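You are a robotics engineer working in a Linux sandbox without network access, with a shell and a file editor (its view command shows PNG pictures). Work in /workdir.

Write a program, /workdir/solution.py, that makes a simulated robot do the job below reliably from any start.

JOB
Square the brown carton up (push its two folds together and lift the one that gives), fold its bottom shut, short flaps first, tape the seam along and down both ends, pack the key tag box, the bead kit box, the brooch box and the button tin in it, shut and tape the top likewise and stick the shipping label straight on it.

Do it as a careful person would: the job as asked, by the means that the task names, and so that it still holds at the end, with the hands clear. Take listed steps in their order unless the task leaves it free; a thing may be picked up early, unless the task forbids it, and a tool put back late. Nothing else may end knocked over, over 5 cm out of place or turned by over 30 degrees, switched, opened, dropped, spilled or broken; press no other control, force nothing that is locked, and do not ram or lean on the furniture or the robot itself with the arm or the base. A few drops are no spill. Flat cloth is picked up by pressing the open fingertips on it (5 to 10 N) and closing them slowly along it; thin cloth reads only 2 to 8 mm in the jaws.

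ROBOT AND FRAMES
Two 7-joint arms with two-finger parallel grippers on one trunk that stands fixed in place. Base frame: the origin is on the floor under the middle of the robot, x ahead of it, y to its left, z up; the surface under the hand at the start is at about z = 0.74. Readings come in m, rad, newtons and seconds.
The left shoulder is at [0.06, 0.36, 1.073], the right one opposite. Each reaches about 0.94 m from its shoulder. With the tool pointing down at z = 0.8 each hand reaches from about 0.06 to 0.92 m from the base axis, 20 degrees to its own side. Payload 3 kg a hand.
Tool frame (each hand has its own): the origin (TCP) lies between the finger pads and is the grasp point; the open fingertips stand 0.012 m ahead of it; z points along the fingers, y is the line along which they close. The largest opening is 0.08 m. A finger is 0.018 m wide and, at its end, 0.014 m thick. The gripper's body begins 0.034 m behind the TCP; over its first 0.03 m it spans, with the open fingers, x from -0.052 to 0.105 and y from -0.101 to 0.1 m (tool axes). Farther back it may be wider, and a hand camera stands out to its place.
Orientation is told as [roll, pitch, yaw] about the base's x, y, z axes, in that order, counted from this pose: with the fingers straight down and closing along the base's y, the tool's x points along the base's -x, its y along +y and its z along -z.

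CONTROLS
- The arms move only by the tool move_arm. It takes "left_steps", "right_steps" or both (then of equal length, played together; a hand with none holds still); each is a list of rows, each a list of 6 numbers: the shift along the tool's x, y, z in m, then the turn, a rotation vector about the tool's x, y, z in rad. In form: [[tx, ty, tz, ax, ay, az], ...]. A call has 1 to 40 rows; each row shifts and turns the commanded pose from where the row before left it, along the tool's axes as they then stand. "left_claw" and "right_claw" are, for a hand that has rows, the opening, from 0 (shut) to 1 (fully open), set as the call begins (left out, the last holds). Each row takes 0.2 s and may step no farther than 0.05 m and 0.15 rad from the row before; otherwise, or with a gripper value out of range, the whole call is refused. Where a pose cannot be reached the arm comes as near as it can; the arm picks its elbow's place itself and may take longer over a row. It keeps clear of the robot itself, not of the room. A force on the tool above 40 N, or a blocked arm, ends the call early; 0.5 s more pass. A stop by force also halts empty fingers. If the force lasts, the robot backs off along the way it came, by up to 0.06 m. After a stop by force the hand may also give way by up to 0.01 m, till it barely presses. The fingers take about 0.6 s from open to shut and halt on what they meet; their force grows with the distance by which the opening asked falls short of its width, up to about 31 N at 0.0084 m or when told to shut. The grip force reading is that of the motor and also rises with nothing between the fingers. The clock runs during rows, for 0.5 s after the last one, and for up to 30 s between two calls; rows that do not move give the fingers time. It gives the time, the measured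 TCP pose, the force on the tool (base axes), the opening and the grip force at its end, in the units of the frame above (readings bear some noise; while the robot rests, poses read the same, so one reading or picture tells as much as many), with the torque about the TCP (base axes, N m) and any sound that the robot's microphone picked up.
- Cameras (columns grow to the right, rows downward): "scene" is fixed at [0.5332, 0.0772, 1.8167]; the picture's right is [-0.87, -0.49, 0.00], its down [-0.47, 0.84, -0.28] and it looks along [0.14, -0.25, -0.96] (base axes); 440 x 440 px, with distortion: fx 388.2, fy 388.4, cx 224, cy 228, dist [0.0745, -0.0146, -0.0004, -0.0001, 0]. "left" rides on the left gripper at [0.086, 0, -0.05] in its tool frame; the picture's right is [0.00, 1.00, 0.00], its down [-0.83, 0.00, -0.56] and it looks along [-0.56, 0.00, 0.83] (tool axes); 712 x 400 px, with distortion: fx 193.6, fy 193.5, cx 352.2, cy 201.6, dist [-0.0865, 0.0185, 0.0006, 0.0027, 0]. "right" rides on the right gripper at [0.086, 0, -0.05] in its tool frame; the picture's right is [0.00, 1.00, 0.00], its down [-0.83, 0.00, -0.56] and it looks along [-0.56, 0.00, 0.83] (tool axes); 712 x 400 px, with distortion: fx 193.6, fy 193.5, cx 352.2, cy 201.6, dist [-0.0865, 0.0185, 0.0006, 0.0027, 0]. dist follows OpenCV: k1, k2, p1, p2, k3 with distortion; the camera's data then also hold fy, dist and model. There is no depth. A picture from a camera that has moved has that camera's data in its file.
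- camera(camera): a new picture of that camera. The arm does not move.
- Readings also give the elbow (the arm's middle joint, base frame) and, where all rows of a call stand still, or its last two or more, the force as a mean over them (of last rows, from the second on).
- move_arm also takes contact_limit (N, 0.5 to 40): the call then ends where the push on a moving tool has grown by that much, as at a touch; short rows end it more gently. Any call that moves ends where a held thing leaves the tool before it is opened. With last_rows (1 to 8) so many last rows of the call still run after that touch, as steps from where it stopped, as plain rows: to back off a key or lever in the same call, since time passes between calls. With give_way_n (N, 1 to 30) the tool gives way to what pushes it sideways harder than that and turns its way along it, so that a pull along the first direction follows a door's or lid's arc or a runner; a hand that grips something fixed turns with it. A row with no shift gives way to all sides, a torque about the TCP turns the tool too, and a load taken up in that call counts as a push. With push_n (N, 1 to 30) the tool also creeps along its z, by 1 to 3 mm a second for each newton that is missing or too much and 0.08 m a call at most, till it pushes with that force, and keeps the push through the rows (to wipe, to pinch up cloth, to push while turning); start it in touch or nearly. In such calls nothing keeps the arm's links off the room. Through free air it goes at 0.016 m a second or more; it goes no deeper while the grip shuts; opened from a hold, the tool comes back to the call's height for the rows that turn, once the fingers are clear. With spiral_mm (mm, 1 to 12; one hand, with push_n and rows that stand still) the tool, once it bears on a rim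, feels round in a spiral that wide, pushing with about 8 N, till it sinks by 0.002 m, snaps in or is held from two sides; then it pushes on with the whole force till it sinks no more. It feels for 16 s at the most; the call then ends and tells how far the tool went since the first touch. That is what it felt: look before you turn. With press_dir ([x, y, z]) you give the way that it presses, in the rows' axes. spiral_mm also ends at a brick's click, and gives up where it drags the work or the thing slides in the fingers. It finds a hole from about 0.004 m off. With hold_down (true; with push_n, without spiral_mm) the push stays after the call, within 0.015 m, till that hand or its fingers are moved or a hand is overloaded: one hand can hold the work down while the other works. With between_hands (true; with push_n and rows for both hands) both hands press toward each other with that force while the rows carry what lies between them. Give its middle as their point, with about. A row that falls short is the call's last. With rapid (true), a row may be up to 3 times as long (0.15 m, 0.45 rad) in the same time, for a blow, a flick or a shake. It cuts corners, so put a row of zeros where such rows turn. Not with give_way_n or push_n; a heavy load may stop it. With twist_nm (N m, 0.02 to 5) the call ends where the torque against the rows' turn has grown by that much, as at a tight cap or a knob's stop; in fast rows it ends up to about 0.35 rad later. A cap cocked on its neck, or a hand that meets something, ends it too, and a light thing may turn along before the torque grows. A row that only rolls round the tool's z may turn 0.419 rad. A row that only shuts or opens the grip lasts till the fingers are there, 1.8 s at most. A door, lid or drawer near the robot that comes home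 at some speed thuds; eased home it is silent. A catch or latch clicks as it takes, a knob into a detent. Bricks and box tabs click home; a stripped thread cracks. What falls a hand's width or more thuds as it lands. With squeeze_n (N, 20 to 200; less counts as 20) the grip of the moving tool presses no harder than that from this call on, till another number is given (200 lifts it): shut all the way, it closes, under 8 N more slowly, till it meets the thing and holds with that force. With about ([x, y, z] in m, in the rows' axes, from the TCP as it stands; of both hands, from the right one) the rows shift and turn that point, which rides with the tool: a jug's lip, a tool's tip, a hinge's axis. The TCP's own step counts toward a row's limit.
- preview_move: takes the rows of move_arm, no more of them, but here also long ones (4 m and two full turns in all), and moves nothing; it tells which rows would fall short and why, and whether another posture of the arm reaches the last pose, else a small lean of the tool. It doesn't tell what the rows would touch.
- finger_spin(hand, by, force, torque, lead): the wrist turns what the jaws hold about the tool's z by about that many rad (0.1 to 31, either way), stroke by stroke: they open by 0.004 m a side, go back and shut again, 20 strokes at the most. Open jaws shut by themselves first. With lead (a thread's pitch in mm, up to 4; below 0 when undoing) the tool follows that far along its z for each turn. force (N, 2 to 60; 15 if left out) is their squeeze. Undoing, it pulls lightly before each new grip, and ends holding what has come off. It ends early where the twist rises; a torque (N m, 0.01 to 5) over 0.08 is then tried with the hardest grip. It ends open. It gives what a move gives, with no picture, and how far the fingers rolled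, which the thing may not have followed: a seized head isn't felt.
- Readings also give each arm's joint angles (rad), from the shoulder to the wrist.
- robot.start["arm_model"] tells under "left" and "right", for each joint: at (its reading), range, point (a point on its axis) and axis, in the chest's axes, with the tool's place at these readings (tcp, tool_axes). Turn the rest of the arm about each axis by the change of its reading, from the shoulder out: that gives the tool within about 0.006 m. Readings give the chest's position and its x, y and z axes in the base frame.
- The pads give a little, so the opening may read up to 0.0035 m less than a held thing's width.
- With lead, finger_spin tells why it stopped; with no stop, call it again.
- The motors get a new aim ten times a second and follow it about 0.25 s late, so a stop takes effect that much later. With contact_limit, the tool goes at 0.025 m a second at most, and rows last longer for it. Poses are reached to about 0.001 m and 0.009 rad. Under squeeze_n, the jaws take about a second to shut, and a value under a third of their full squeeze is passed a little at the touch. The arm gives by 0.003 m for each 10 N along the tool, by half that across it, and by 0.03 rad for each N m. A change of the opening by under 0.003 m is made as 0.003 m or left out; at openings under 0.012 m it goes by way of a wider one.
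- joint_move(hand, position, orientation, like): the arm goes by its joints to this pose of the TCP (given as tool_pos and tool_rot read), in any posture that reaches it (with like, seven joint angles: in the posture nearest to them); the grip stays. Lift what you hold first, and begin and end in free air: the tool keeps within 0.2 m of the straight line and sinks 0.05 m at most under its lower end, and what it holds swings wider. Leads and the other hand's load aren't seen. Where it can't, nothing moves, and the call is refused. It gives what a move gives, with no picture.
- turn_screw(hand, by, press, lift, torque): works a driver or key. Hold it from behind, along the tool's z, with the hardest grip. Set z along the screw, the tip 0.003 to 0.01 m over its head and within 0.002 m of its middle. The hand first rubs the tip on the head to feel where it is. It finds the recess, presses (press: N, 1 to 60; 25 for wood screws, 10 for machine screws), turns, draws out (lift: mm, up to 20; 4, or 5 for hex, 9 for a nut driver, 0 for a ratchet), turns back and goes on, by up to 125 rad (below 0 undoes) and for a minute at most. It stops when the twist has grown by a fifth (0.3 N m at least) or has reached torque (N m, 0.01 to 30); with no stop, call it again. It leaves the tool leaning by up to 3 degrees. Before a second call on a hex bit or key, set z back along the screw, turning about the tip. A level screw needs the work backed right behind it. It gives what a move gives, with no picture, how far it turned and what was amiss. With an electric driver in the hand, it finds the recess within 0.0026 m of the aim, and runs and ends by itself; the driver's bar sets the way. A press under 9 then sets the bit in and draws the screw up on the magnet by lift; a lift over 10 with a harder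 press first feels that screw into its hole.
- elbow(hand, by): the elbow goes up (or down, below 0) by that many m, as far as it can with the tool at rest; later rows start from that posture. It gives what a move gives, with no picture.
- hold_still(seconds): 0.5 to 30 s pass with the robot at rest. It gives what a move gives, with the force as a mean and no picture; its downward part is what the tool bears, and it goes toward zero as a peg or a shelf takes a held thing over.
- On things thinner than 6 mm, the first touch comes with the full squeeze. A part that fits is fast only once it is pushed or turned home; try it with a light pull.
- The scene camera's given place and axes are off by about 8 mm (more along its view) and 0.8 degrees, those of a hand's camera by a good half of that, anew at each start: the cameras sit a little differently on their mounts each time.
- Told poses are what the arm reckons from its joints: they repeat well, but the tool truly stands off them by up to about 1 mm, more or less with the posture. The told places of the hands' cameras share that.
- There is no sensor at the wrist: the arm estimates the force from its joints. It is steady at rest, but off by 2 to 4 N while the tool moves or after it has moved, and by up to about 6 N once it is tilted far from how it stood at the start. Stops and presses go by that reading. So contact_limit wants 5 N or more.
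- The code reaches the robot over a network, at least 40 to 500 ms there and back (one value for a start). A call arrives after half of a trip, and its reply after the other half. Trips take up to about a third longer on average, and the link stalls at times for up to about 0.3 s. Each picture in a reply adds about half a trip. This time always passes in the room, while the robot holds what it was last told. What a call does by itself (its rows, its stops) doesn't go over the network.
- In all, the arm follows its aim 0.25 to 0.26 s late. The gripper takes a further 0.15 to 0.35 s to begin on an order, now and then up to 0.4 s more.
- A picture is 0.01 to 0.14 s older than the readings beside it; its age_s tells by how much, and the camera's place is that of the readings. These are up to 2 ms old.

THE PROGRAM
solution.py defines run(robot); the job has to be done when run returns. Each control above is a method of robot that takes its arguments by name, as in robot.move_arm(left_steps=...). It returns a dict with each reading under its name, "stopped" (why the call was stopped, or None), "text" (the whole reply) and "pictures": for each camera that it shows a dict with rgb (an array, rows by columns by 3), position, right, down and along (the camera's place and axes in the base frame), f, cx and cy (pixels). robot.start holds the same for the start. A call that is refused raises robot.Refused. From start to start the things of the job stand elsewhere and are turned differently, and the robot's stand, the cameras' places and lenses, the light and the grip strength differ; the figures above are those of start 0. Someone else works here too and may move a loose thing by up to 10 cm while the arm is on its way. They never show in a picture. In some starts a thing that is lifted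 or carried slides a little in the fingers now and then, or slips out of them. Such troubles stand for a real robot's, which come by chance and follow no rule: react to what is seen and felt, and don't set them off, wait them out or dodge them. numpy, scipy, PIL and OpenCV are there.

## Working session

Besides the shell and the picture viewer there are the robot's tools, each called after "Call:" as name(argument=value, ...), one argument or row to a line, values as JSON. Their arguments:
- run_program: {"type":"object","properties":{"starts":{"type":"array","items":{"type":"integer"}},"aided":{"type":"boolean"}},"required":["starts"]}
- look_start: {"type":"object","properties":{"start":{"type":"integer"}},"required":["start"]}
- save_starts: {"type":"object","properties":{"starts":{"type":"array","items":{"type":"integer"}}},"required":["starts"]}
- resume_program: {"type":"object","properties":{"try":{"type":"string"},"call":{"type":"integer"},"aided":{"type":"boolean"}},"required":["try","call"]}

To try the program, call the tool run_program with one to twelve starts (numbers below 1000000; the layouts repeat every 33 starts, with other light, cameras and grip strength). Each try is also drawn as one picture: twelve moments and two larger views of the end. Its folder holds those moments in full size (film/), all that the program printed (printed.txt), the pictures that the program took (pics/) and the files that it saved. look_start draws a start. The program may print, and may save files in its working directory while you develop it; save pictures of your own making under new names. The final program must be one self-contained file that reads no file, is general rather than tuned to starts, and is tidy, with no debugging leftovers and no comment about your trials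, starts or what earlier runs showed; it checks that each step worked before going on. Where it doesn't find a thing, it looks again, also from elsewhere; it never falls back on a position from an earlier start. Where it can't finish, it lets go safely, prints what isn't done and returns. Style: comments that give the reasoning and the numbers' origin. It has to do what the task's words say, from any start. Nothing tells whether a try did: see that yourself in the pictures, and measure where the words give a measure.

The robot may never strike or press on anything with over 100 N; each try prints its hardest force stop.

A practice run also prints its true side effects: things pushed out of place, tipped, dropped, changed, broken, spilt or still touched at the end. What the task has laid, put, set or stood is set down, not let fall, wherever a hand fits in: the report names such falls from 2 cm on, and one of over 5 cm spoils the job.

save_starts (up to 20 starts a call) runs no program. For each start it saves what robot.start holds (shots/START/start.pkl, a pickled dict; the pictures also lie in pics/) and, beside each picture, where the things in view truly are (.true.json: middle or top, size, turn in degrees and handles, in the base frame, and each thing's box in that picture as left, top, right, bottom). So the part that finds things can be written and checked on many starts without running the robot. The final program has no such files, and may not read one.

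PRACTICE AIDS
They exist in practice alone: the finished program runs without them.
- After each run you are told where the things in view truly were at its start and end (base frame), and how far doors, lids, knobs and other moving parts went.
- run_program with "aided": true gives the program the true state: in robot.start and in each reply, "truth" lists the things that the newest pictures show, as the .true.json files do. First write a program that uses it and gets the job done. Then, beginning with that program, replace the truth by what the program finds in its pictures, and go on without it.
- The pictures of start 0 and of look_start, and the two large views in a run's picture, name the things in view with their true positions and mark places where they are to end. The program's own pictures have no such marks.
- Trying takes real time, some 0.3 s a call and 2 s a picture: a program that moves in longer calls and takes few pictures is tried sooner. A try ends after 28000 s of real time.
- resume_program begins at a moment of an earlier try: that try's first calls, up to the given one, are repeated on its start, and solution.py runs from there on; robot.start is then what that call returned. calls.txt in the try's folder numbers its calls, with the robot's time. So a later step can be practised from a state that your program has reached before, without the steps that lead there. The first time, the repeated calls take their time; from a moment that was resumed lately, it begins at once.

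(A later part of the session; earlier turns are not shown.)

```bash
cd /workdir; cat src/c_poses.py
```

```text
# ---------------------------------------------------------------- the things, and how the hands meet them
# The flat carton's frame lies on the table under its middle: x runs from the fold that gives when it
# is lifted to the other fold, y toward the top flaps. The box's frame lies in its middle: x runs
# along the seam toward the right hand, z toward the flaps that are up. Sizes are the things' own.

LEN, WID, HGT, FLAP, CARD = 0.22, 0.15, 0.101, 0.075, 0.0035
END, SIDE, TOP = LEN / 2 + CARD, WID / 2 + CARD, HGT / 2 + CARD     # outer faces, from the box's middle
ON_FLAPS, ON_BOTTOM = TABLE + FLAP + HGT / 2, TABLE + 0.052         # heights of the standing box's middle
FLAPS = {'right': (1, 0), 'left': (-1, 0), 'far': (0, 1), 'near': (0, -1)}      # outward, in the box's frame
WORK_YAW, TAPE_YAW, LABEL_YAW = -87, -53, -38       # headings of the seam at which the arms have most freedom
# Each of the goods has its colour and its half sizes; the fingers close along its y.
GOODS = {'bead kit box': ('purple', vec(0.0425, 0.024, 0.017)), 'brooch box': ('pink', vec(0.025, 0.03, 0.016)),
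         'key tag box': ('green', vec(0.045, 0.0225, 0.014)), 'button tin': ('yellow', vec(0.0255, 0.0255, 0.014))}
LABEL, LABEL_HEIGHT = vec(0.057, 0.038), TABLE + 0.075      # its half sizes, and where it lies on the feeder
LABEL_GOAL, SLANTS = pose((0, -0.033, TOP)), (0, -12, 12, -25)      # on one long flap, as the leaflet shows it
SPIN_RANGE, DRAG_RANGE = (-124, -30), (-105, -45)      # headings that the line between the hands may have
DRAG_REACH = 0.125                      # half of the distance at which upright hands leave each other room
TIP = vec(-0.009, 0, 0.012)             # the fingertips' edge on the side away from the camera
FINGERTIP = vec(0, 0, 0.012)
OUTWARD = {'left': -1, 'right': 1}      # each hand's side, along the carton's x


def together(stages):
    """Turns a list of poses for both hands into a path for each hand."""
    return {hand: [stage[hand] for stage in stages] for hand in stages[0]}


def rolled(frame, angle):
    return frame @ pose(rotation=turn((1, 0, 0), angle))


def leaning(lean, camera):
    """The fingers down and by `lean` toward the level direction `camera`, on which side the camera is."""
    return axes(vec(*camera, 0) * sind(lean) - UP * cosd(lean), vec(*camera, 0) * cosd(lean) + UP * sind(lean))


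def drag_pose(hand, frame, height):
    """Shut fingertips `height` over the flat carton, on their side of the frame."""
    end = OUTWARD[hand]
    return frame @ placed((end * DRAG_REACH, 0, 2 * CARD + height), leaning(0, (end, 0)), FINGERTIP)


def fold_poses(flat, angle, press, rise=0., down=0.):
    """The hands on the two folds when the tube is open by `angle` and its lower wall rises by `rise`
    toward the left. They press `press` into the folds, and the right hand `down` along its wall."""
    span = LEN + 0.002
    foot = vec(span / 2 - WID / 2 * cosd(min(angle, 90)), 0, CARD)      # keeps the tube's middle in place
    wall = vec(cosd(angle - rise), 0, sind(angle - rise))
    left_fold = foot + span * vec(-cosd(rise), 0, sind(rise))
    right_fold = foot + (WID - down) * wall
    # The left hand leans back before the rising wall, but keeps its camera higher than the goods. In the
    # end the wall lies against the hand's body, 0.043 m beside and 0.057 m behind the fingertips.
    back = np.clip(angle - 50, 0, 20)
    height = 0.018 * sind(back) + np.interp(angle, (45, 70), (0, 0.012))
    slope = cosd(angle) / sind(angle) if angle > 45 else 1.
    body = (height + 0.043 * sind(back) + 0.057 * cosd(back)) * slope - 0.043 * cosd(back) + 0.057 * sind(back)
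    left = left_fold + vec(press - CARD * sind(angle) + min(height * slope, body), 0, height - CARD)
    # The right hand leans over the tube and hooks its fingers round the fold, to push it down as well.
    over = np.interp(angle, (35, 75), (0, 44))
    lap = np.interp(angle, (40, 70), (CARD, 0.009))
    right = right_fold + vec(CARD * sind(angle) - press, 0, 0.6 * CARD * sind(over))
    return {'left': flat @ placed(left, leaning(-back, (-1, 0)), TIP),
            'right': flat @ placed(right, leaning(over, (1, 0)), TIP - (0, 0, lap))}


def clamp_pose(hand, box, along, press, near):
    """A hand with its open fingertips end-on against its end wall, `along` from the middle toward the box's z,
    where its camera is. Set across the wall's width, the four fingertips also hold the tube square. They
    slip if they lean much, so the wrist is only 10 degrees higher and `near` degrees nearer to the robot."""
    end, camera = OUTWARD[hand], box[:3, 2]
    lean = camera @ (10 * UP + near * np.cross(box[:3, 0], UP))
    # At 0.04 m from the middle, the hand's body clears the table while the box lies on its side.
    point = at(box, (end * (END - press + 0.009 * abs(sind(lean))), 0.04, along))
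    return placed(point, axes(-end * cosd(lean) * box[:3, 0] - sind(lean) * camera, camera), FINGERTIP)


def roll_paths(hand, box, goal, along):
    """A hand's ways of clamping the box, taking it up, round its seam by a quarter turn and down to `goal`."""
    high = TABLE + np.hypot(SIDE, HGT / 2 + FLAP) + 0.025
    first, last = raised(box, high - box[2, 3]), raised(goal, high - goal[2, 3])
    way = [box] + [blend(first, last, share) for share in sweep(0, 1, 1 / 9)] + [goal]
    return [[clamp_pose(hand, box, along, -0.025, near)] + [clamp_pose(hand, T, along, 0.006, near) for T in way]
            + [clamp_pose(hand, goal, along, -0.02, near)] for near in (-8, 0, 8)]


def on_flap(flap, angle, radius):
    """The point of the box that lies `radius` from a flap's crease when that is folded in by `angle`."""
    outward = vec(*FLAPS[flap], 0)
    crease = outward * (END - CARD / 2, SIDE - CARD / 2, 0) + UP * HGT / 2
    return crease + radius * (UP * cosd(angle) - outward * sind(angle))


def flap_pose(box, flap, angle, radius=FLAP + 0.0005, beside=0.):
    """The right hand's fingertips on the outside of a flap that is folded by `angle`: `radius` from its crease
    and then `beside` outward. They press down by 0.003 m, which is 8 N and keeps the light box in place."""
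    outward = vec(*FLAPS[flap], 0)
    face = outward * cosd(angle) + UP * sind(angle)
    point = on_flap(flap, angle, radius) + face * CARD / 2 + outward * beside - UP * 0.003
    if outward[0]:
        # Leaning so, the hand with its camera fits between the upright long flaps down to 0.02 m under the rim.
        return box @ placed(point + (0, 0.013, -CARD), leaning(24, (0, 1)), TIP)
    # A lean lifts the camera over the far flap, which is folded first.
    return box @ placed(point, leaning(15 if flap == 'near' else 0, (0, 1)), FINGERTIP)


def brace_pose(box, height):
    """The right hand's open fingertips `height` over the edge of the upright right flap, leaning out of the way."""
    return box @ placed(on_flap('right', 0, FLAP + height), leaning(-22, (1, 0)), FINGERTIP)


def opening_pose(box, angle):
    """The left hand's fingertips as they draw the near flap outward to `angle` (below 0): first by its edge,
    pressing on it, and farther round with their own edge on its inner face."""
    radius = np.interp(angle, (-115, -85, -50, 0), (0.068, 0.07, FLAP - 0.002, FLAP + 0.0005))
    lift = 0.009 * max(0., -cosd(angle) / sind(-angle)) if angle < -90 else 0.
    return box @ placed(on_flap('near', angle, radius) + (-0.062, 0, lift - 0.003), leaning(0, (0, -1)), FINGERTIP)


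def raising_pose(box, angle, radius=0.064):
    """The left hand's fingertips outside the near flap, leaning so that they can get under it."""
    return box @ placed(on_flap('near', angle, radius), turn(UP, -40) @ leaning(-30, (0, -1)), FINGERTIP)


def spin_pose(hand, frame, reach):
    """A hand with its open fingers against the wall that lies `reach` to its side of the frame. Only their
    flat sides grip, so the right hand stands upright; the left one leans out, to leave the wrists room."""
    end = OUTWARD[hand]
    lean, roll, depth = (2, 8, 0.022) if hand == 'right' else (-25, 0, 0.03)
    return frame @ placed((end * reach, 0, TOP - depth), turn((1, 0, 0), roll) @ leaning(lean, (end, 0)), TIP)


def hold_pose(box, height):
    """The left hand with one finger on each long flap, leaning away from where the gun comes."""
    return box @ placed((-0.09, 0, TOP + height), leaning(45, (1, 0)), TIP)


# The gun's frame lies in its middle: x from the handle to the roller, z up while it lies on the table.
# It is taken next to the roll, where the roller has the least leverage on the grip.
GUN_GRIP = pose((-0.04, -0.0165, 0), leaning(28, (1, 0)))
ROLLER, ROLLER_RADIUS, GUN_MIDDLE = vec(0.141, -0.05, 0), 0.012, 0.029
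ROLL, ROLL_RADIUS, HANDLE = vec(0.038, 0.007, 0), 0.055, vec(-0.0865, -0.0165, 0)


def gun_pose(box, x, z, lean):
    """The gun with its roller's rim x beyond the box's end and z over its top, and its handle `lean` ahead."""
    rotation = axes((0, -1, 0), (sind(lean), 0, -cosd(lean)))
    return box @ placed((END + ROLLER_RADIUS + x, 0, TOP + ROLLER_RADIUS + z), rotation, ROLLER)


def gun_grips():
    """Grips on the handle from its four sides and on the roll's faces, as far as they keep the hand off the gun.
    The plate on the gun's underside reaches back to x = -0.042, and only fingers from above pass beside it."""
    grips = [rolled(pose((x, HANDLE[1], 0)), side) @ pose(rotation=leaning(lean, (1, 0)))
             for x, side in ((-0.045, 0), (-0.07, 0), (-0.07, 90), (-0.07, 180), (-0.07, 270))
             for lean in (-20, 0, 28, 50)]
    rims = [level(*ROLL, way) for way in range(0, 360, 20)]
    grips += [rim @ pose((-0.036, 0, 0), axes((1, 0, 0), (0, 1, 0))) for rim in rims]
    return [grip for plain in grips for grip in (plain, plain @ level(0, 0, 0, 180))
            if clearance(gun_points(np.eye(4)), hand_boxes([grip])) > -0.005]


def laying_poses(home, spare):
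    """The gun flat at home, or tipped up from there round the roll's rim and round the roller, for a hand that holds
    it from another side: tipped by less than 65 degrees, it sinks flat. One that lies upside down is first stood on
    its edge at the spare place, or at least brought there."""
    tipped = [frame @ about(ROLLER, (0, 1, 0), pitch) @ about((0, -0.06 * np.sign(roll), -GUN_MIDDLE), (1, 0, 0), roll)
              for frame, roll in ((home, -40), (home, -52), (home, 40), (home, 52), (spare, -85)) for pitch in (0, 15, 30)]
    return [home, rolled(spare, 180)] + [raised(gun, TABLE - gun_points(gun)[:, 2].min()) for gun in tipped]


def tape_way(box):
    """The gun's way: down beside the end wall, up it, round the corner without touching it, along the seam
    to beyond its middle, and up till the tape parts. The leans keep the roll off the box and the table."""
    return [gun_pose(box, *stage) for stage in (
        (0.04, 0.07, -56), (0.012, -0.064, -56), (0.006, -0.012, -56), (0, 0.01, -35), (-0.024, 0.008, -10),
        (-0.14, 0, -10), (-0.095, 0.11, -20))]


def packing_pose(box, y, height):
    """Where one of the goods lies across the box, with its middle at that y and that height over the table."""
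    return box @ level(0, y, TABLE + height - box[2, 3], 90)


def pinch_pose(frame, x, z, pitch, slant):
    """Shut fingertips, one over the other, at x and z of a label's frame (x runs toward the end that isn't held).
    Their pads slope down by `pitch`. Turning them in their own plane, by `slant`, doesn't bend the label."""
    ahead = vec(cosd(pitch), 0, -sind(pitch)) * cosd(slant) + (0, sind(slant), 0)
    return frame @ placed((x, 0, z), axes(ahead, (0, 1, 0)), FINGERTIP)


def peel_path(label, slant):
    """The lower finger goes under the end that the feeder holds out; from the fourth pose on the label is drawn up.
    The pitch lets the hand's body clear the table."""
    return [pinch_pose(label, x, z, 42, slant) for x, z in (
        (-0.09, 0.13), (-0.09, 0.05), (-0.06, 0.013), (-0.038, 0.01), (-0.035, 0.02), (-0.02, 0.06), (-0.02, 0.14))]


def lay_path(goal, slant):
    """The label hangs at 50 degrees. Its free end is set down first, and the rest follows on an arc round it.
    The last two poses take the fingers away."""
    arc = [(LABEL[0] - 0.096 * cosd(angle), 0.096 * sind(angle), 42) for angle in (50, 42, 34, 26)]
    path = [pinch_pose(goal, *stage, slant)
            for stage in arc + [(-0.034, 0.028, 48), (-0.036, 0.019, 55), (-0.07, 0.02, 55), (-0.15, 0.1, 55)]]
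    return [raised(path[0], 0.06), raised(path[0], 0.01)] + path


def rub_pose(frame, x, z):
    """The right hand's open fingertips across a label that lies at that frame, leaning away from the left hand."""
    return frame @ placed((x, 0, z), leaning(-20, (1, 0)), (0.009, 0, 0.012))


def grasp_pose(name, spin, offset, depth, lean=0., tilt=0.):
    """The left hand on one of the goods, in its frame: `offset` from its middle toward the camera, with the
    fingertips `depth` under its top."""
    rotation = turn((1, 0, 0), tilt) @ leaning(lean, (-1, 0))
    return level(0, 0, 0, spin) @ pose((-offset, 0, GOODS[name][1][2] + FINGERTIP[2] - depth), rotation)


def view_pose(target, azimuth, distance=0.42, lean=20):
    """A hand whose camera looks at the target from that far, toward `azimuth`. The target is 12 degrees over
    the picture's middle, where the fingers don't hide it."""
    ahead = vec(cosd(azimuth), sind(azimuth), 0)
    eye = target - distance * (ahead * sind(lean + 22) - UP * cosd(lean + 22))
    return placed(eye, leaning(-lean, -ahead[:2]), (0.086, 0, -0.05))


def hand_points(opening):
    """Points on the outside of fingers, body, camera and wrist, in the tool's frame."""
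    fingers = [(x, side * (opening / 2 + y), z) for x in (-0.01, 0.01) for side in (-1, 1)
               for y, z in ((0, 0.012), (0.014, 0.012), (0.02, -0.01), (0.026, -0.03))]
    body = [(x, y, z) for x, z in ((-0.032, -0.034), (0.032, -0.034), (-0.032, -0.1), (0.032, -0.1))
            for y in sweep(-0.1, 0.1, 0.025)]
    camera = [(x, y, z) for x, z in ((-0.052, -0.045), (0.065, -0.056), (0.101, -0.056), (0.11, -0.075))
              for y in (-0.025, 0, 0.025)]
    wrist = [(0.05 * cosd(a), 0.05 * sind(a), z) for a in range(0, 360, 45) for z in (-0.13, -0.19, -0.25)]
    return np.array(fingers + body + camera + wrist)


def hand_boxes(tools):
    """Body, camera and wrist of a hand at these poses, with the 0.01 m that the robot keeps its arms apart."""
    return [(T @ pose((x, 0, z)), half) for T in tools for x, z, half in (
        (0, -0.067, (0.045, 0.11, 0.045)), (0.05, -0.075, (0.07, 0.035, 0.035)), (0, -0.18, (0.06, 0.06, 0.09)))]


def clearance(points, things):
    """How far the points keep from things that are given as boxes, by their frames and half sizes."""
    return min([1] + [np.min((np.abs(at(inv(frame), points)) - half).max(-1)) for frame, half in things])


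def work_points():
    """Points of hands and carton where they come near the table, for work at the origin."""
    flat, upright, low = (level(0, 0, z, WORK_YAW) for z in (TABLE, ON_FLAPS, ON_BOTTOM))
    lying = rolled(raised(flat, SIDE), 90)
    tools = [T for angle in (0, 45, 90) for T in fold_poses(flat, angle, -0.012).values()]
    for hand in HANDS:
        tools += [clamp_pose(hand, box, along, press, 0) for press in (-0.025, 0.006) for box, along in
                  ((lying, 0.035), (lying, -0.02), (rolled(upright, 180), -0.02), (low, 0.035))]
        tools += [spin_pose(hand, level(0, 0, ON_BOTTOM, yaw), END + 0.025) for yaw in sweep(*SPIN_RANGE, 15)]
    return np.vstack([at(T, hand_points(0.04)) for T in tools] + [flat_points(flat)]
                     + [drum(flat, 0, np.hypot(END, SIDE) + 0.01, 0.001)])


def gun_points(gun):
    return np.vstack(gun_shape(gun) + [block(gun, HANDLE, (half, 0.011, 0.014)) for half in (0.013, 0.04)])


def flat_points(flat):
    return at(flat, [(x, y, 0.005) for x in sweep(-0.187, 0.187, 0.04) for y in sweep(-0.126, 0.126, 0.04)])
```

```bash
cd /workdir; sed -n '/^STEP 8/,$p' runs/121_start5/log.txt | sed 's/ q\[[^]]*\]//g' | cut -c1-210 | head -70
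```

```text
STEP 8 folding the top call 458 t1048 site [0.61 -0.06]
#459 t1052  L [0.426 0.37 1.159] F[3.1 0.3 0.7] w0.0799 
#460 t1053  L [0.426 0.37 1.159] F[1.9 0.2 1.2] w0.0799 
#461 t1058  R [0.635 -0.182 1.1] F[1.3 -1.1 -0.1] w0.0801 
#462 t1059  R [0.632 -0.202 0.942] F[0.1 -1.2 2.7] w0.0000 
#463 t1061  R [0.632 -0.202 0.923] F[0.8 -0.2 1.1] w0.0000 
#464 t1069  R [0.645 -0.104 0.856] F[2.4 2.2 6.5] w0.0000 
#465 t1071  R [0.64 -0.145 0.941] F[0.8 0.8 -0.8] w0.0000 
#466 t1073  R [0.633 -0.197 0.888] F[0.1 -2.6 0.3] w0.0438 
#467 t1076  R [0.636 -0.178 0.838] F[2.3 -1.7 2.9] w0.0438 
#468 t1077  R [0.636 -0.178 0.836] F[2.4 -2.8 2.2] w0.0119 
#469 t1083 hold_still 
#470 t1084  R [0.636 -0.177 0.839] F[1.6 -2 1.8] w0.0438 
#471 t1085  R [0.635 -0.182 0.873] F[1.7 -0.7 -1.8] w0.0438 
#472 t1091  R [0.529 -0.218 1.106] F[0.3 -1.4 2.1] w0.0438 
#473 t1092  R [0.529 -0.218 1.106] F[-0.5 -1.8 2.1] w0.0799 
  SEE#475 box at [0.638 -0.015 -96.333] skew -1 flaps [88 6 -2 -17] e 0.1 -1.8 -0.6 s0.78 true z0.792 [50 -0 -0 -18] walls [90 90]
#476 t1098  R [0.626 0.06 1.1] F[1.9 -0.4 0.8] w0.0799 
#477 t1099  R [0.667 0.096 0.946] F[0 -0.6 0.1] w0.0000 
#478 t1101  R [0.667 0.096 0.93] F[1.6 -1.4 8.8] w0.0000 
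#479 t1105  R [0.658 0.02 0.854] F[3.4 -0.9 3.8] w0.0000 
#480 t1107  R [0.664 0.057 0.942] F[1.8 -1.4 0.6] w0.0000 
#481 t1109  R [0.668 0.11 0.887] F[0.9 -2.5 1.8] w0.0440 
#482 t1112  R [0.666 0.09 0.84] F[0.3 0.5 7] w0.0440 
#483 t1113  R [0.667 0.091 0.839] F[-0.2 2 7] w0.0139 
#484 t1119 hold_still 
#485 t1120  R [0.667 0.09 0.838] F[0.4 -1.9 3.2] w0.0440 
#486 t1122  R [0.667 0.093 0.873] F[1.8 -1.1 0.7] w0.0438 
#487 t1127  R [0.533 -0.166 1.106] F[0.7 -0.1 0.7] w0.0438 
#488 t1129  R [0.533 -0.166 1.106] F[1.3 -0.7 0.6] w0.0796 
  SEE#490 box at [0.637 -0.015 -96.536] skew -1 flaps [88 89 -3 -17] e -0.2 -2.7 -1.3 s0.68 true z0.792 [50 87 -0 -18] walls [90 90]
#491 t1131  R [0.533 -0.166 1.106] F[1.5 -0.8 0.6] w0.0796 
#492 t1135 joint_move R [0.63 -0.067 1.1] F[1.3 -0.7 0.8] w0.0796 
#493 t1137  R [0.716 -0.024 0.947] F[2.9 1.1 -0.2] w0.0497 
#494 t1139  R [0.716 -0.024 0.931] F[0.6 -0.2 6.5] w0.0495 
#495 t1141  R [0.671 -0.018 0.931] F[-0.2 1.3 3] w0.0497 >> stopped in row 9 (right hand): the force on the tool passed its limit at 47 N (the readings are from after the stop); the commanded pose is now the me
FAILED folding the top Trouble('stopped in row 9 (right hand): the force on the tool passed its limit at 47 N (the readings are from after the  arrive:307 < move:290 < stroke:1524 < fold:1512 < watched:2055
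  TRUTH#496  btf=1 bw=90 ftf=-18 lbf=90 ltf=50 lw=90 rbf=90 rtf=86 rw=90 carton [0.521, 0.002, 0.792] yaw 83.0 tilt 90 gun [0.712, -0.381, 0.769] yaw 11.0 tilt 0
#497 t1143  R [0.671 -0.018 0.931] F[-0.2 1.5 3.9] w0.0638 
#498 t1145  R [0.67 -0.018 1.021] F[0.8 -0.1 0.2] w0.0638 
#499 t1150  R [0.532 -0.165 1.105] F[2.4 -0.2 0.9] w0.0638 
#500 t1152  L [0.533 0.135 1.106] F[1.8 0.7 1.8] w0.0799 
#501 t1154  L [0.532 0.135 1.106] F[2.8 1.3 1.9] w0.0799 R [0.532 -0.165 1.106] F[2.1 -0.5 0.6] w0.0799 
  SEE#503 box at [0.596 -0.01 -97.411] skew -0 flaps [89 89 -2 -13] e -1.3 -1.3 -1.2 s0.50 true z0.792 [50 86 1 -18] walls [90 90 90]
#504 t1157  L [0.425 0.37 1.16] F[2.7 0.9 0.7] w0.0799 
#505 t1158  L [0.425 0.37 1.16] F[2.2 0.3 1.4] w0.0799 
#506 t1162  R [0.622 -0.05 1.099] F[0.8 -0.6 2.7] w0.0799 
#507 t1164  R [0.674 -0.02 0.946] F[1.4 0.9 0.7] w0.0497 
#508 t1166  R [0.675 -0.02 0.931] F[2 0.2 7] w0.0499 
#509 t1168  R [0.632 -0.015 0.931] F[1.7 -0.4 5.3] w0.0497 >> stopped in row 9 (right hand): the force on the tool passed its limit at 47 N (the readings are from after the stop); the commanded pose is now the 
FAILED folding the top Trouble('stopped in row 9 (right hand): the force on the tool passed its limit at 47 N (the readings are from after the  arrive:307 < move:290 < stroke:1524 < fold:1512 < watched:2055
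  TRUTH#510  bbf=90 btf=1 bw=90 fbf=90 ftf=-18 lbf=90 ltf=50 lw=90 rbf=90 rtf=86 rw=90 carton [0.48, 0.007, 0.792] yaw 82.0 tilt 90
#511 t1170  R [0.633 -0.014 0.931] F[2.9 0 5.8] w0.0638 
#512 t1172  R [0.631 -0.015 1.021] F[0.3 0.1 1.7] w0.0638 
#513 t1177  R [0.491 -0.161 1.106] F[-0.2 1.1 0.2] w0.0638 
#514 t1179  L [0.491 0.14 1.106] F[2.2 0.9 0] w0.0799 
#515 t1181  L [0.491 0.14 1.106] F[3.6 1.7 -0.1] w0.0799 R [0.491 -0.16 1.106] F[0.3 -1.4 0] w0.0799 
  SEE#517 box at [0.553 -0.005 -98.131] skew 0 flaps [90 90 -3 -11] e -2.7 -0.6 -0.8 s0.35 true z0.792 [50 86 1 -18] walls [90 90 90]
#518 t1186  L [0.424 0.371 1.16] F[3.5 0.2 -0.3] w0.0799 
#519 t1187  L [0.425 0.37 1.16] F[2.4 0.3 -0.1] w0.0799 
#520 t1191  R [0.61 -0.03 1.099] F[1.8 0.5 0.8] w0.0799 
#521 t1193  R [0.631 -0.016 0.947] F[1.8 1.6 2.3] w0.0499 
#522 t1194  R [0.632 -0.016 0.931] F[3.2 -0.9 10.7] w0.0499 
#523 t1197  R [0.594 -0.012 0.931] F[2 -1.5 2.6] w0.0499 >> stopped in row 8 (right hand): the force on the tool passed its limit at 48 N (the readings are from after the stop); the commanded pose is now the me
FAILED folding the top Trouble('stopped in row 8 (right hand): the force on the tool passed its limit at 48 N (the readings are from after the  arrive:307 < move:290 < stroke:1524 < fold:1512 < watched:2055
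  TRUTH#524  bbf=90 btf=1 bw=90 fbf=90 ftf=-18 lbf=90 ltf=50 lw=90 rbf=90 rtf=86 rw=90 carton [0.454, 0.012, 0.792] yaw 81.0 tilt 90
GAVE UP
```

```bash
cd /workdir; sed -n '/^STEP 2/,$p' runs/121_start8/log.txt | cut -c1-330 | head -40; ls runs/121_start8/film runs/121_start8/pics | tail -50 | tr '\n' ' '
```

```text
STEP 2 squaring the carton up call 58 t109 site [0.55 -0.14]
#59 t111  L [0.538 0.068 1.101] F[0 0.2 -0.9] w0.0798 q[0.36 0.02 0.18 1.97 -0 1.15 -0.96] 
#60 t112  R [0.446 -0.29 1.1] F[0.7 0 0.6] w0.0798 q[-2.12 0.96 2.3 2.65 -0.56 0.99 -0.36] 
#61 t114 joint_move R [0.56 -0.347 1.1] F[-0.8 -2 0.8] w0.0798 q[-1.64 0.7 1.91 2.13 -0.68 1.34 -1.08] 
#62 t117  L [0.538 0.067 0.853] F[0.7 -0.3 -0.2] w0.0798 q[0.38 0.38 0.16 2.18 -0.11 0.58 -0.89] R [0.56 -0.347 0.852] F[-0.3 -1.7 1.6] w0.0798 q[-1.24 0.76 1.22 2.31 -1.04 0.84 -0.9] 
  SEE#64 flat at [0.551 -0.14 -87.127] e 0.4 -0.2 -0.1 s0.71
#65 t120  L [0.542 0.067 0.756] F[0.9 0.3 -1] w0.0397 q[0.44 0.62 0.1 2.12 -0.14 0.4 -0.87] R [0.562 -0.346 0.756] F[0.7 0.6 2.1] w0.0397 q[-1.03 0.9 0.95 2.23 -1.26 0.74 -0.78] 
#66 t122  L [0.542 0.067 0.753] F[1.2 0.5 -0.6] w0.0397 q[0.44 0.62 0.1 2.12 -0.14 0.4 -0.87] R [0.561 -0.347 0.752] F[-1.6 -3.6 3.3] w0.0396 q[-1.03 0.91 0.94 2.23 -1.27 0.73 -0.78] 
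#67 t125  L [0.544 0.054 0.752] F[-0.5 12.9 1.9] w0.0395 q[0.46 0.64 0.09 2.09 -0.15 0.42 -0.84] R [0.561 -0.333 0.752] F[1.1 -11.4 2.4] w0.0396 q[-1 0.91 0.94 2.23 -1.27 0.74 -0.75] 
#68 t127  L [0.544 0.052 0.792] F[-1.1 14.7 1.2] w0.0397 q[0.45 0.55 0.11 2.11 -0.14 0.5 -0.85] R [0.561 -0.333 0.752] F[0.1 -12.8 1.7] w0.0396 q[-1 0.91 0.94 2.23 -1.27 0.74 -0.75] 
#69 t130  L [0.544 0.052 0.791] F[-1.7 23.6 2.2] w0.0398 q[0.45 0.55 0.11 2.1 -0.14 0.5 -0.85] R [0.561 -0.333 0.752] F[-0.9 -21.4 3] w0.0396 q[-1 0.91 0.94 2.23 -1.27 0.74 -0.74] 
#70 t134  L [0.543 0.052 0.753] F[-2.2 17.6 3.4] w0.0397 q[0.46 0.64 0.1 2.08 -0.16 0.43 -0.83] R [0.561 -0.331 0.808] F[0.9 -17.4 3] w0.0397 q[-1.09 0.81 1.08 2.28 -1.14 0.79 -0.81] 
#71 t137  L [0.546 0.047 0.753] F[0.3 -0.1 -0.4] w0.0397 q[0.47 0.65 0.09 2.06 -0.17 0.45 -0.82] R [0.561 -0.32 0.864] F[1.8 1 0.9] w0.0397 q[-1.03 0.62 1.18 2.28 -1.09 0.98 -0.72] >> stopped in row 12 (left hand): the force on the tool passed its limit at 42 N (the readings are from after the stop); the commanded pose is now th
FAILED squaring the carton up Trouble('stopped in row 12 (left hand): the force on the tool passed its limit at 42 N (the readings are from after the  arrive:307 < move:290 < square_up:1450 < watched:2055
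  TRUTH#72  bw=174 fbf=0 ftf=0 lbf=0 ltf=0 lw=6 rbf=-0 rtf=-0 rw=6 carton [0.546, -0.075, 0.742] yaw -87.0 tilt 0
#73 t138  L [0.546 0.046 0.753] F[0.3 -0.4 -0.5] w0.0537 q[0.47 0.65 0.09 2.06 -0.17 0.45 -0.82] 
#74 t140  L [0.546 0.046 0.842] F[1.1 -0.5 0.6] w0.0537 q[0.44 0.45 0.14 2.1 -0.13 0.61 -0.85] 
#75 t141  R [0.561 -0.321 0.864] F[0.5 0.7 0.2] w0.0537 q[-1.03 0.62 1.18 2.28 -1.09 0.98 -0.72] 
#76 t144  R [0.561 -0.314 0.953] F[0 0.7 1.3] w0.0537 q[-1.26 0.49 1.48 2.28 -0.88 1.08 -0.86] 
#77 t146  R [0.561 -0.349 1.1] F[0.4 -1.1 -0.8] w0.0537 q[-1.63 0.72 1.9 2.13 -0.69 1.35 -1.08] 
#78 t148  L [0.539 0.066 1.1] F[0.5 0.2 -0.9] w0.0537 q[0.37 0.02 0.18 1.97 -0 1.15 -0.97] 
#79 t150  L [0.539 0.066 0.852] F[1.1 0.3 -0.6] w0.0798 q[0.39 0.39 0.16 2.18 -0.11 0.58 -0.89] R [0.561 -0.349 0.852] F[-1.2 -0.6 0.6] w0.0798 q[-1.25 0.78 1.23 2.31 -1.05 0.86 -0.9] 
  SEE#81 flat at [0.558 -0.141 95.381] e 8.3 8.7 -177.6 s0.27
#82 t153  L [0.54 0.066 1.1] F[0 -0.2 -2] w0.0798 q[0.34 0.02 0.21 1.96 -0 1.15 -0.96] 
#83 t156 joint_move L [0.439 -0.157 1.1] F[0.8 -0.5 0.1] w0.0798 q[-0.06 1.25 1.81 1.55 -1.25 1.81 -3.05] 
#84 t159  R [0.561 -0.349 1.1] F[-0.1 0.3 -0.8] w0.0798 q[-1.64 0.71 1.9 2.13 -0.68 1.34 -1.09] 
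  REFUSED joint_move it found no way there; nothing moved
#86 t160  R [0.561 -0.349 1.1] F[0.6 0.9 -0.2] w0.0798 q[-1.64 0.7 1.9 2.13 -0.68 1.34 -1.09] 
  REFUSED joint_move it found no way there; nothing moved
FAILED squaring the carton up Hindered('the right arm finds no way') swing:327 < prepare:387 < prepare_all:397 < approach:1151 < square_up:1427
  TRUTH#88  bbf=0 btf=0 bw=174 fbf=0 lbf=0 lw=6 rbf=-0 rtf=-0 rw=6 carton [0.546, -0.075, 0.742] yaw -87.0 tilt 0
#89 t161  L [0.439 -0.157 1.1] F[0.9 -0.4 0.2] w0.0798 q[-0.06 1.25 1.81 1.55 -1.24 1.81 -3.05] 
#90 t164 joint_move L [0.539 0.067 1.1] F[1.7 1.2 0.2] w0.0798 q[-0.88 0.31 1.55 1.95 -0.33 1.2 -0.74] 
#91 t165  R [0.561 -0.349 1.1] F[-1 -0.1 2] w0.0798 q[-1.64 0.7 1.9 2.13 -0.68 1.34 -1.09] 
#92 t167  L [0.538 0.066 0.852] F[1.1 -0.3 0.2] w0.0798 q[-0.38 0.64 0.94 2.13 -0.77 0.76 -0.46] R [0.56 -0.349 0.853] F[0.7 -0.3 0.3] w0.0798 q[-1.24 0.76 1.22 2.31 -1.04 0.84 -0.91] 
  SEE#94 flat at [0.559 -0.141 95.326] e 8.6 8.7 -177.7 s0.28
#95 t170  L [0.539 0.066 1.1] F[0.6 1.5 0.5] w0.0798 q[-0.89 0.29 1.54 1.96 -0.3 1.19 -0.75] 
#96 t174 joint_move L [0.438 -0.157 1.1] F[1 0.2 0] w0.0798 q[0.29 0.35 0.76 1.63 -0.25 1.26 -3.52] 
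#97 t176  R [0.56 -0.35 1.1] F[0.2 1.3 -0.8] w0.0798 q[-1.65 0.7 1.91 2.13 -0.66 1.34 -1.09] 
  REFUSED joint_move it found no way there; nothing moved
 runs/121_start8/pics: 000_left.json 000_left.png 000_right.json 000_right.png 000_scene.json 000_scene.png 006_left.json 006_left.png 007_right.json 007_right.png 015_left.json 015_left.png 016_right.json 016_right.png 022_left.json 022_left.png 023_right.json 023_right.png 031_left.json 031_left.png 045_left.json 045_left.png 063_left.json 063_left.png 064_right.json 064_right.png 073_left.json 073_left.png 074_right.json 074_right.png 080_left.json 080_left.png 081_right.json 081_right.png 091_scene.json 091_scene.png 100_left.json 100_left.png 101_right.json 101_right.png 109_scene.json 109_scene.png 114_left.json 114_left.png 115_right.json 115_right.png 123_scene.json 123_scene.png 
```

```bash
cd /workdir; sed -n '/^STEP 7/,/^STEP 8/p' runs/121_start5/log.txt | sed 's/ q\[[^]]*\]//g' | grep -E "SEE.*box at|TRUTH|#4[45]" | cut -c1-200 | tail -32; ls runs/121_start5/pics | grep -E "^(4[5-9]|5[0-5])" | grep png | tr '\n' ' '
```

```text
  SEE#361 box at [0.611 -0.061 -87.471] skew -1 flaps [-8 6 -1 -76] e -0.1 -1.4 -1.1 s0.44 true z0.792 [0 -0 -0 -76] walls [90 90 90]
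  SEE#369 box at [0.614 -0.051 -87.266] skew -0 flaps [-4 17 2 -79] e 2.7 8.5 -0.9 s0.51 true z0.792 [0 -0 -0 -76] walls [90 90 90]
  SEE#372 good bead kit box at [0.77 0.259 0.417] e 1.0 -0.9 0.4 s1.00
  SEE#385 box at [0.611 -0.056 -87.194] skew -1 flaps [-9 16 -0 -79] e 0.1 3.9 -1.4 s0.49 true z0.792 [0 -0 -0 -76] walls [90 90 90]
  SEE#388 good brooch box at [0.655 0.368 -51.582] e 0.1 -1.5 0.4 s1.00
  SEE#401 box at [0.612 -0.054 -87.273] skew -0 flaps [-14 17 1 -78] e 0.7 5.6 -1.5 s0.47 true z0.792 [0 -0 -0 -76] walls [90 90 90]
  SEE#404 good key tag box at [0.574 0.298 0.135] e 0.2 -2.2 0.1 s0.97
  SEE#417 box at [0.614 -0.055 -87.141] skew -0 flaps [-18 17 2 -80] e 2.2 5.3 -1.3 s0.51 true z0.792 [0 -0 -0 -76] walls [90 90 90]
  SEE#433 box at [0.614 -0.055 -87.176] skew -1 flaps [-21 17 2 -80] e 2.0 5.0 -1.3 s0.51 true z0.792 [0 -0 -0 -76] walls [90 90 90]
#440 t995  R [0.62 -0.171 0.93] F[1.8 -1.6 3.9] w0.0700 
#441 t997  R [0.62 -0.171 0.929] F[-0.7 -2 13.9] w0.0700 
#442 t998  R [0.62 -0.171 0.929] F[-2.1 -2.2 19.2] w0.0700 
#443 t999  R [0.62 -0.171 0.929] F[-2.8 -2.5 21.8] w0.0700 
#444 t1001  L [0.425 0.37 1.16] F[1.7 0.7 0.6] w0.0801 
#445 t1008 joint_move L [0.429 -0.06 1.1] F[4.4 1.1 0] w0.0801 
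#446 t1010  L [0.429 -0.06 0.936] F[1.3 1.2 1.8] w0.0458 
#447 t1019  L [0.497 -0.058 0.905] F[1.7 0.2 -0.9] w0.0000 
#448 t1026  L [0.544 -0.054 0.916] F[-4.5 2.2 2.8] w0.0000 
#449 t1029  L [0.45 -0.06 0.952] F[1.4 0.2 0.7] w0.0000 
#450 t1033  L [0.426 0.369 1.159] F[1.5 0.6 0.9] w0.0000 
#451 t1035  L [0.426 0.369 1.159] F[0.1 0.5 1.1] w0.0799 
#452 t1036  R [0.62 -0.171 0.969] F[0.1 2.4 0.5] w0.0700 
#453 t1038  R [0.62 -0.172 1.101] F[0.5 0.4 2.2] w0.0700 
#454 t1045 joint_move R [0.509 -0.205 1.107] F[2.5 0.2 0.4] w0.0700 
#455 t1047  L [0.509 0.094 1.106] F[1.5 2.2 2.3] w0.0799 
#456 t1048  L [0.51 0.095 1.106] F[1 0.7 0.3] w0.0799 R [0.509 -0.205 1.107] F[1.9 0.5 -0.1] w0.0801 
  SEE#458 box at [0.634 -0.068 -97.498] skew -1 flaps [-15 6 -1 -17] e 0.8 -1.5 -1.2 s0.45 true z0.792 [6 -0 -0 -18] walls [90 90 90]
452_left.png 453_right.png 456_left.png 468_left.png 469_right.png 473_left.png 485_left.png 486_right.png 511_left.png 512_right.png 529_right.png 530_left.png 545_right.png 546_left.png 552_scene.png 558_left.png 559_right.png 
```

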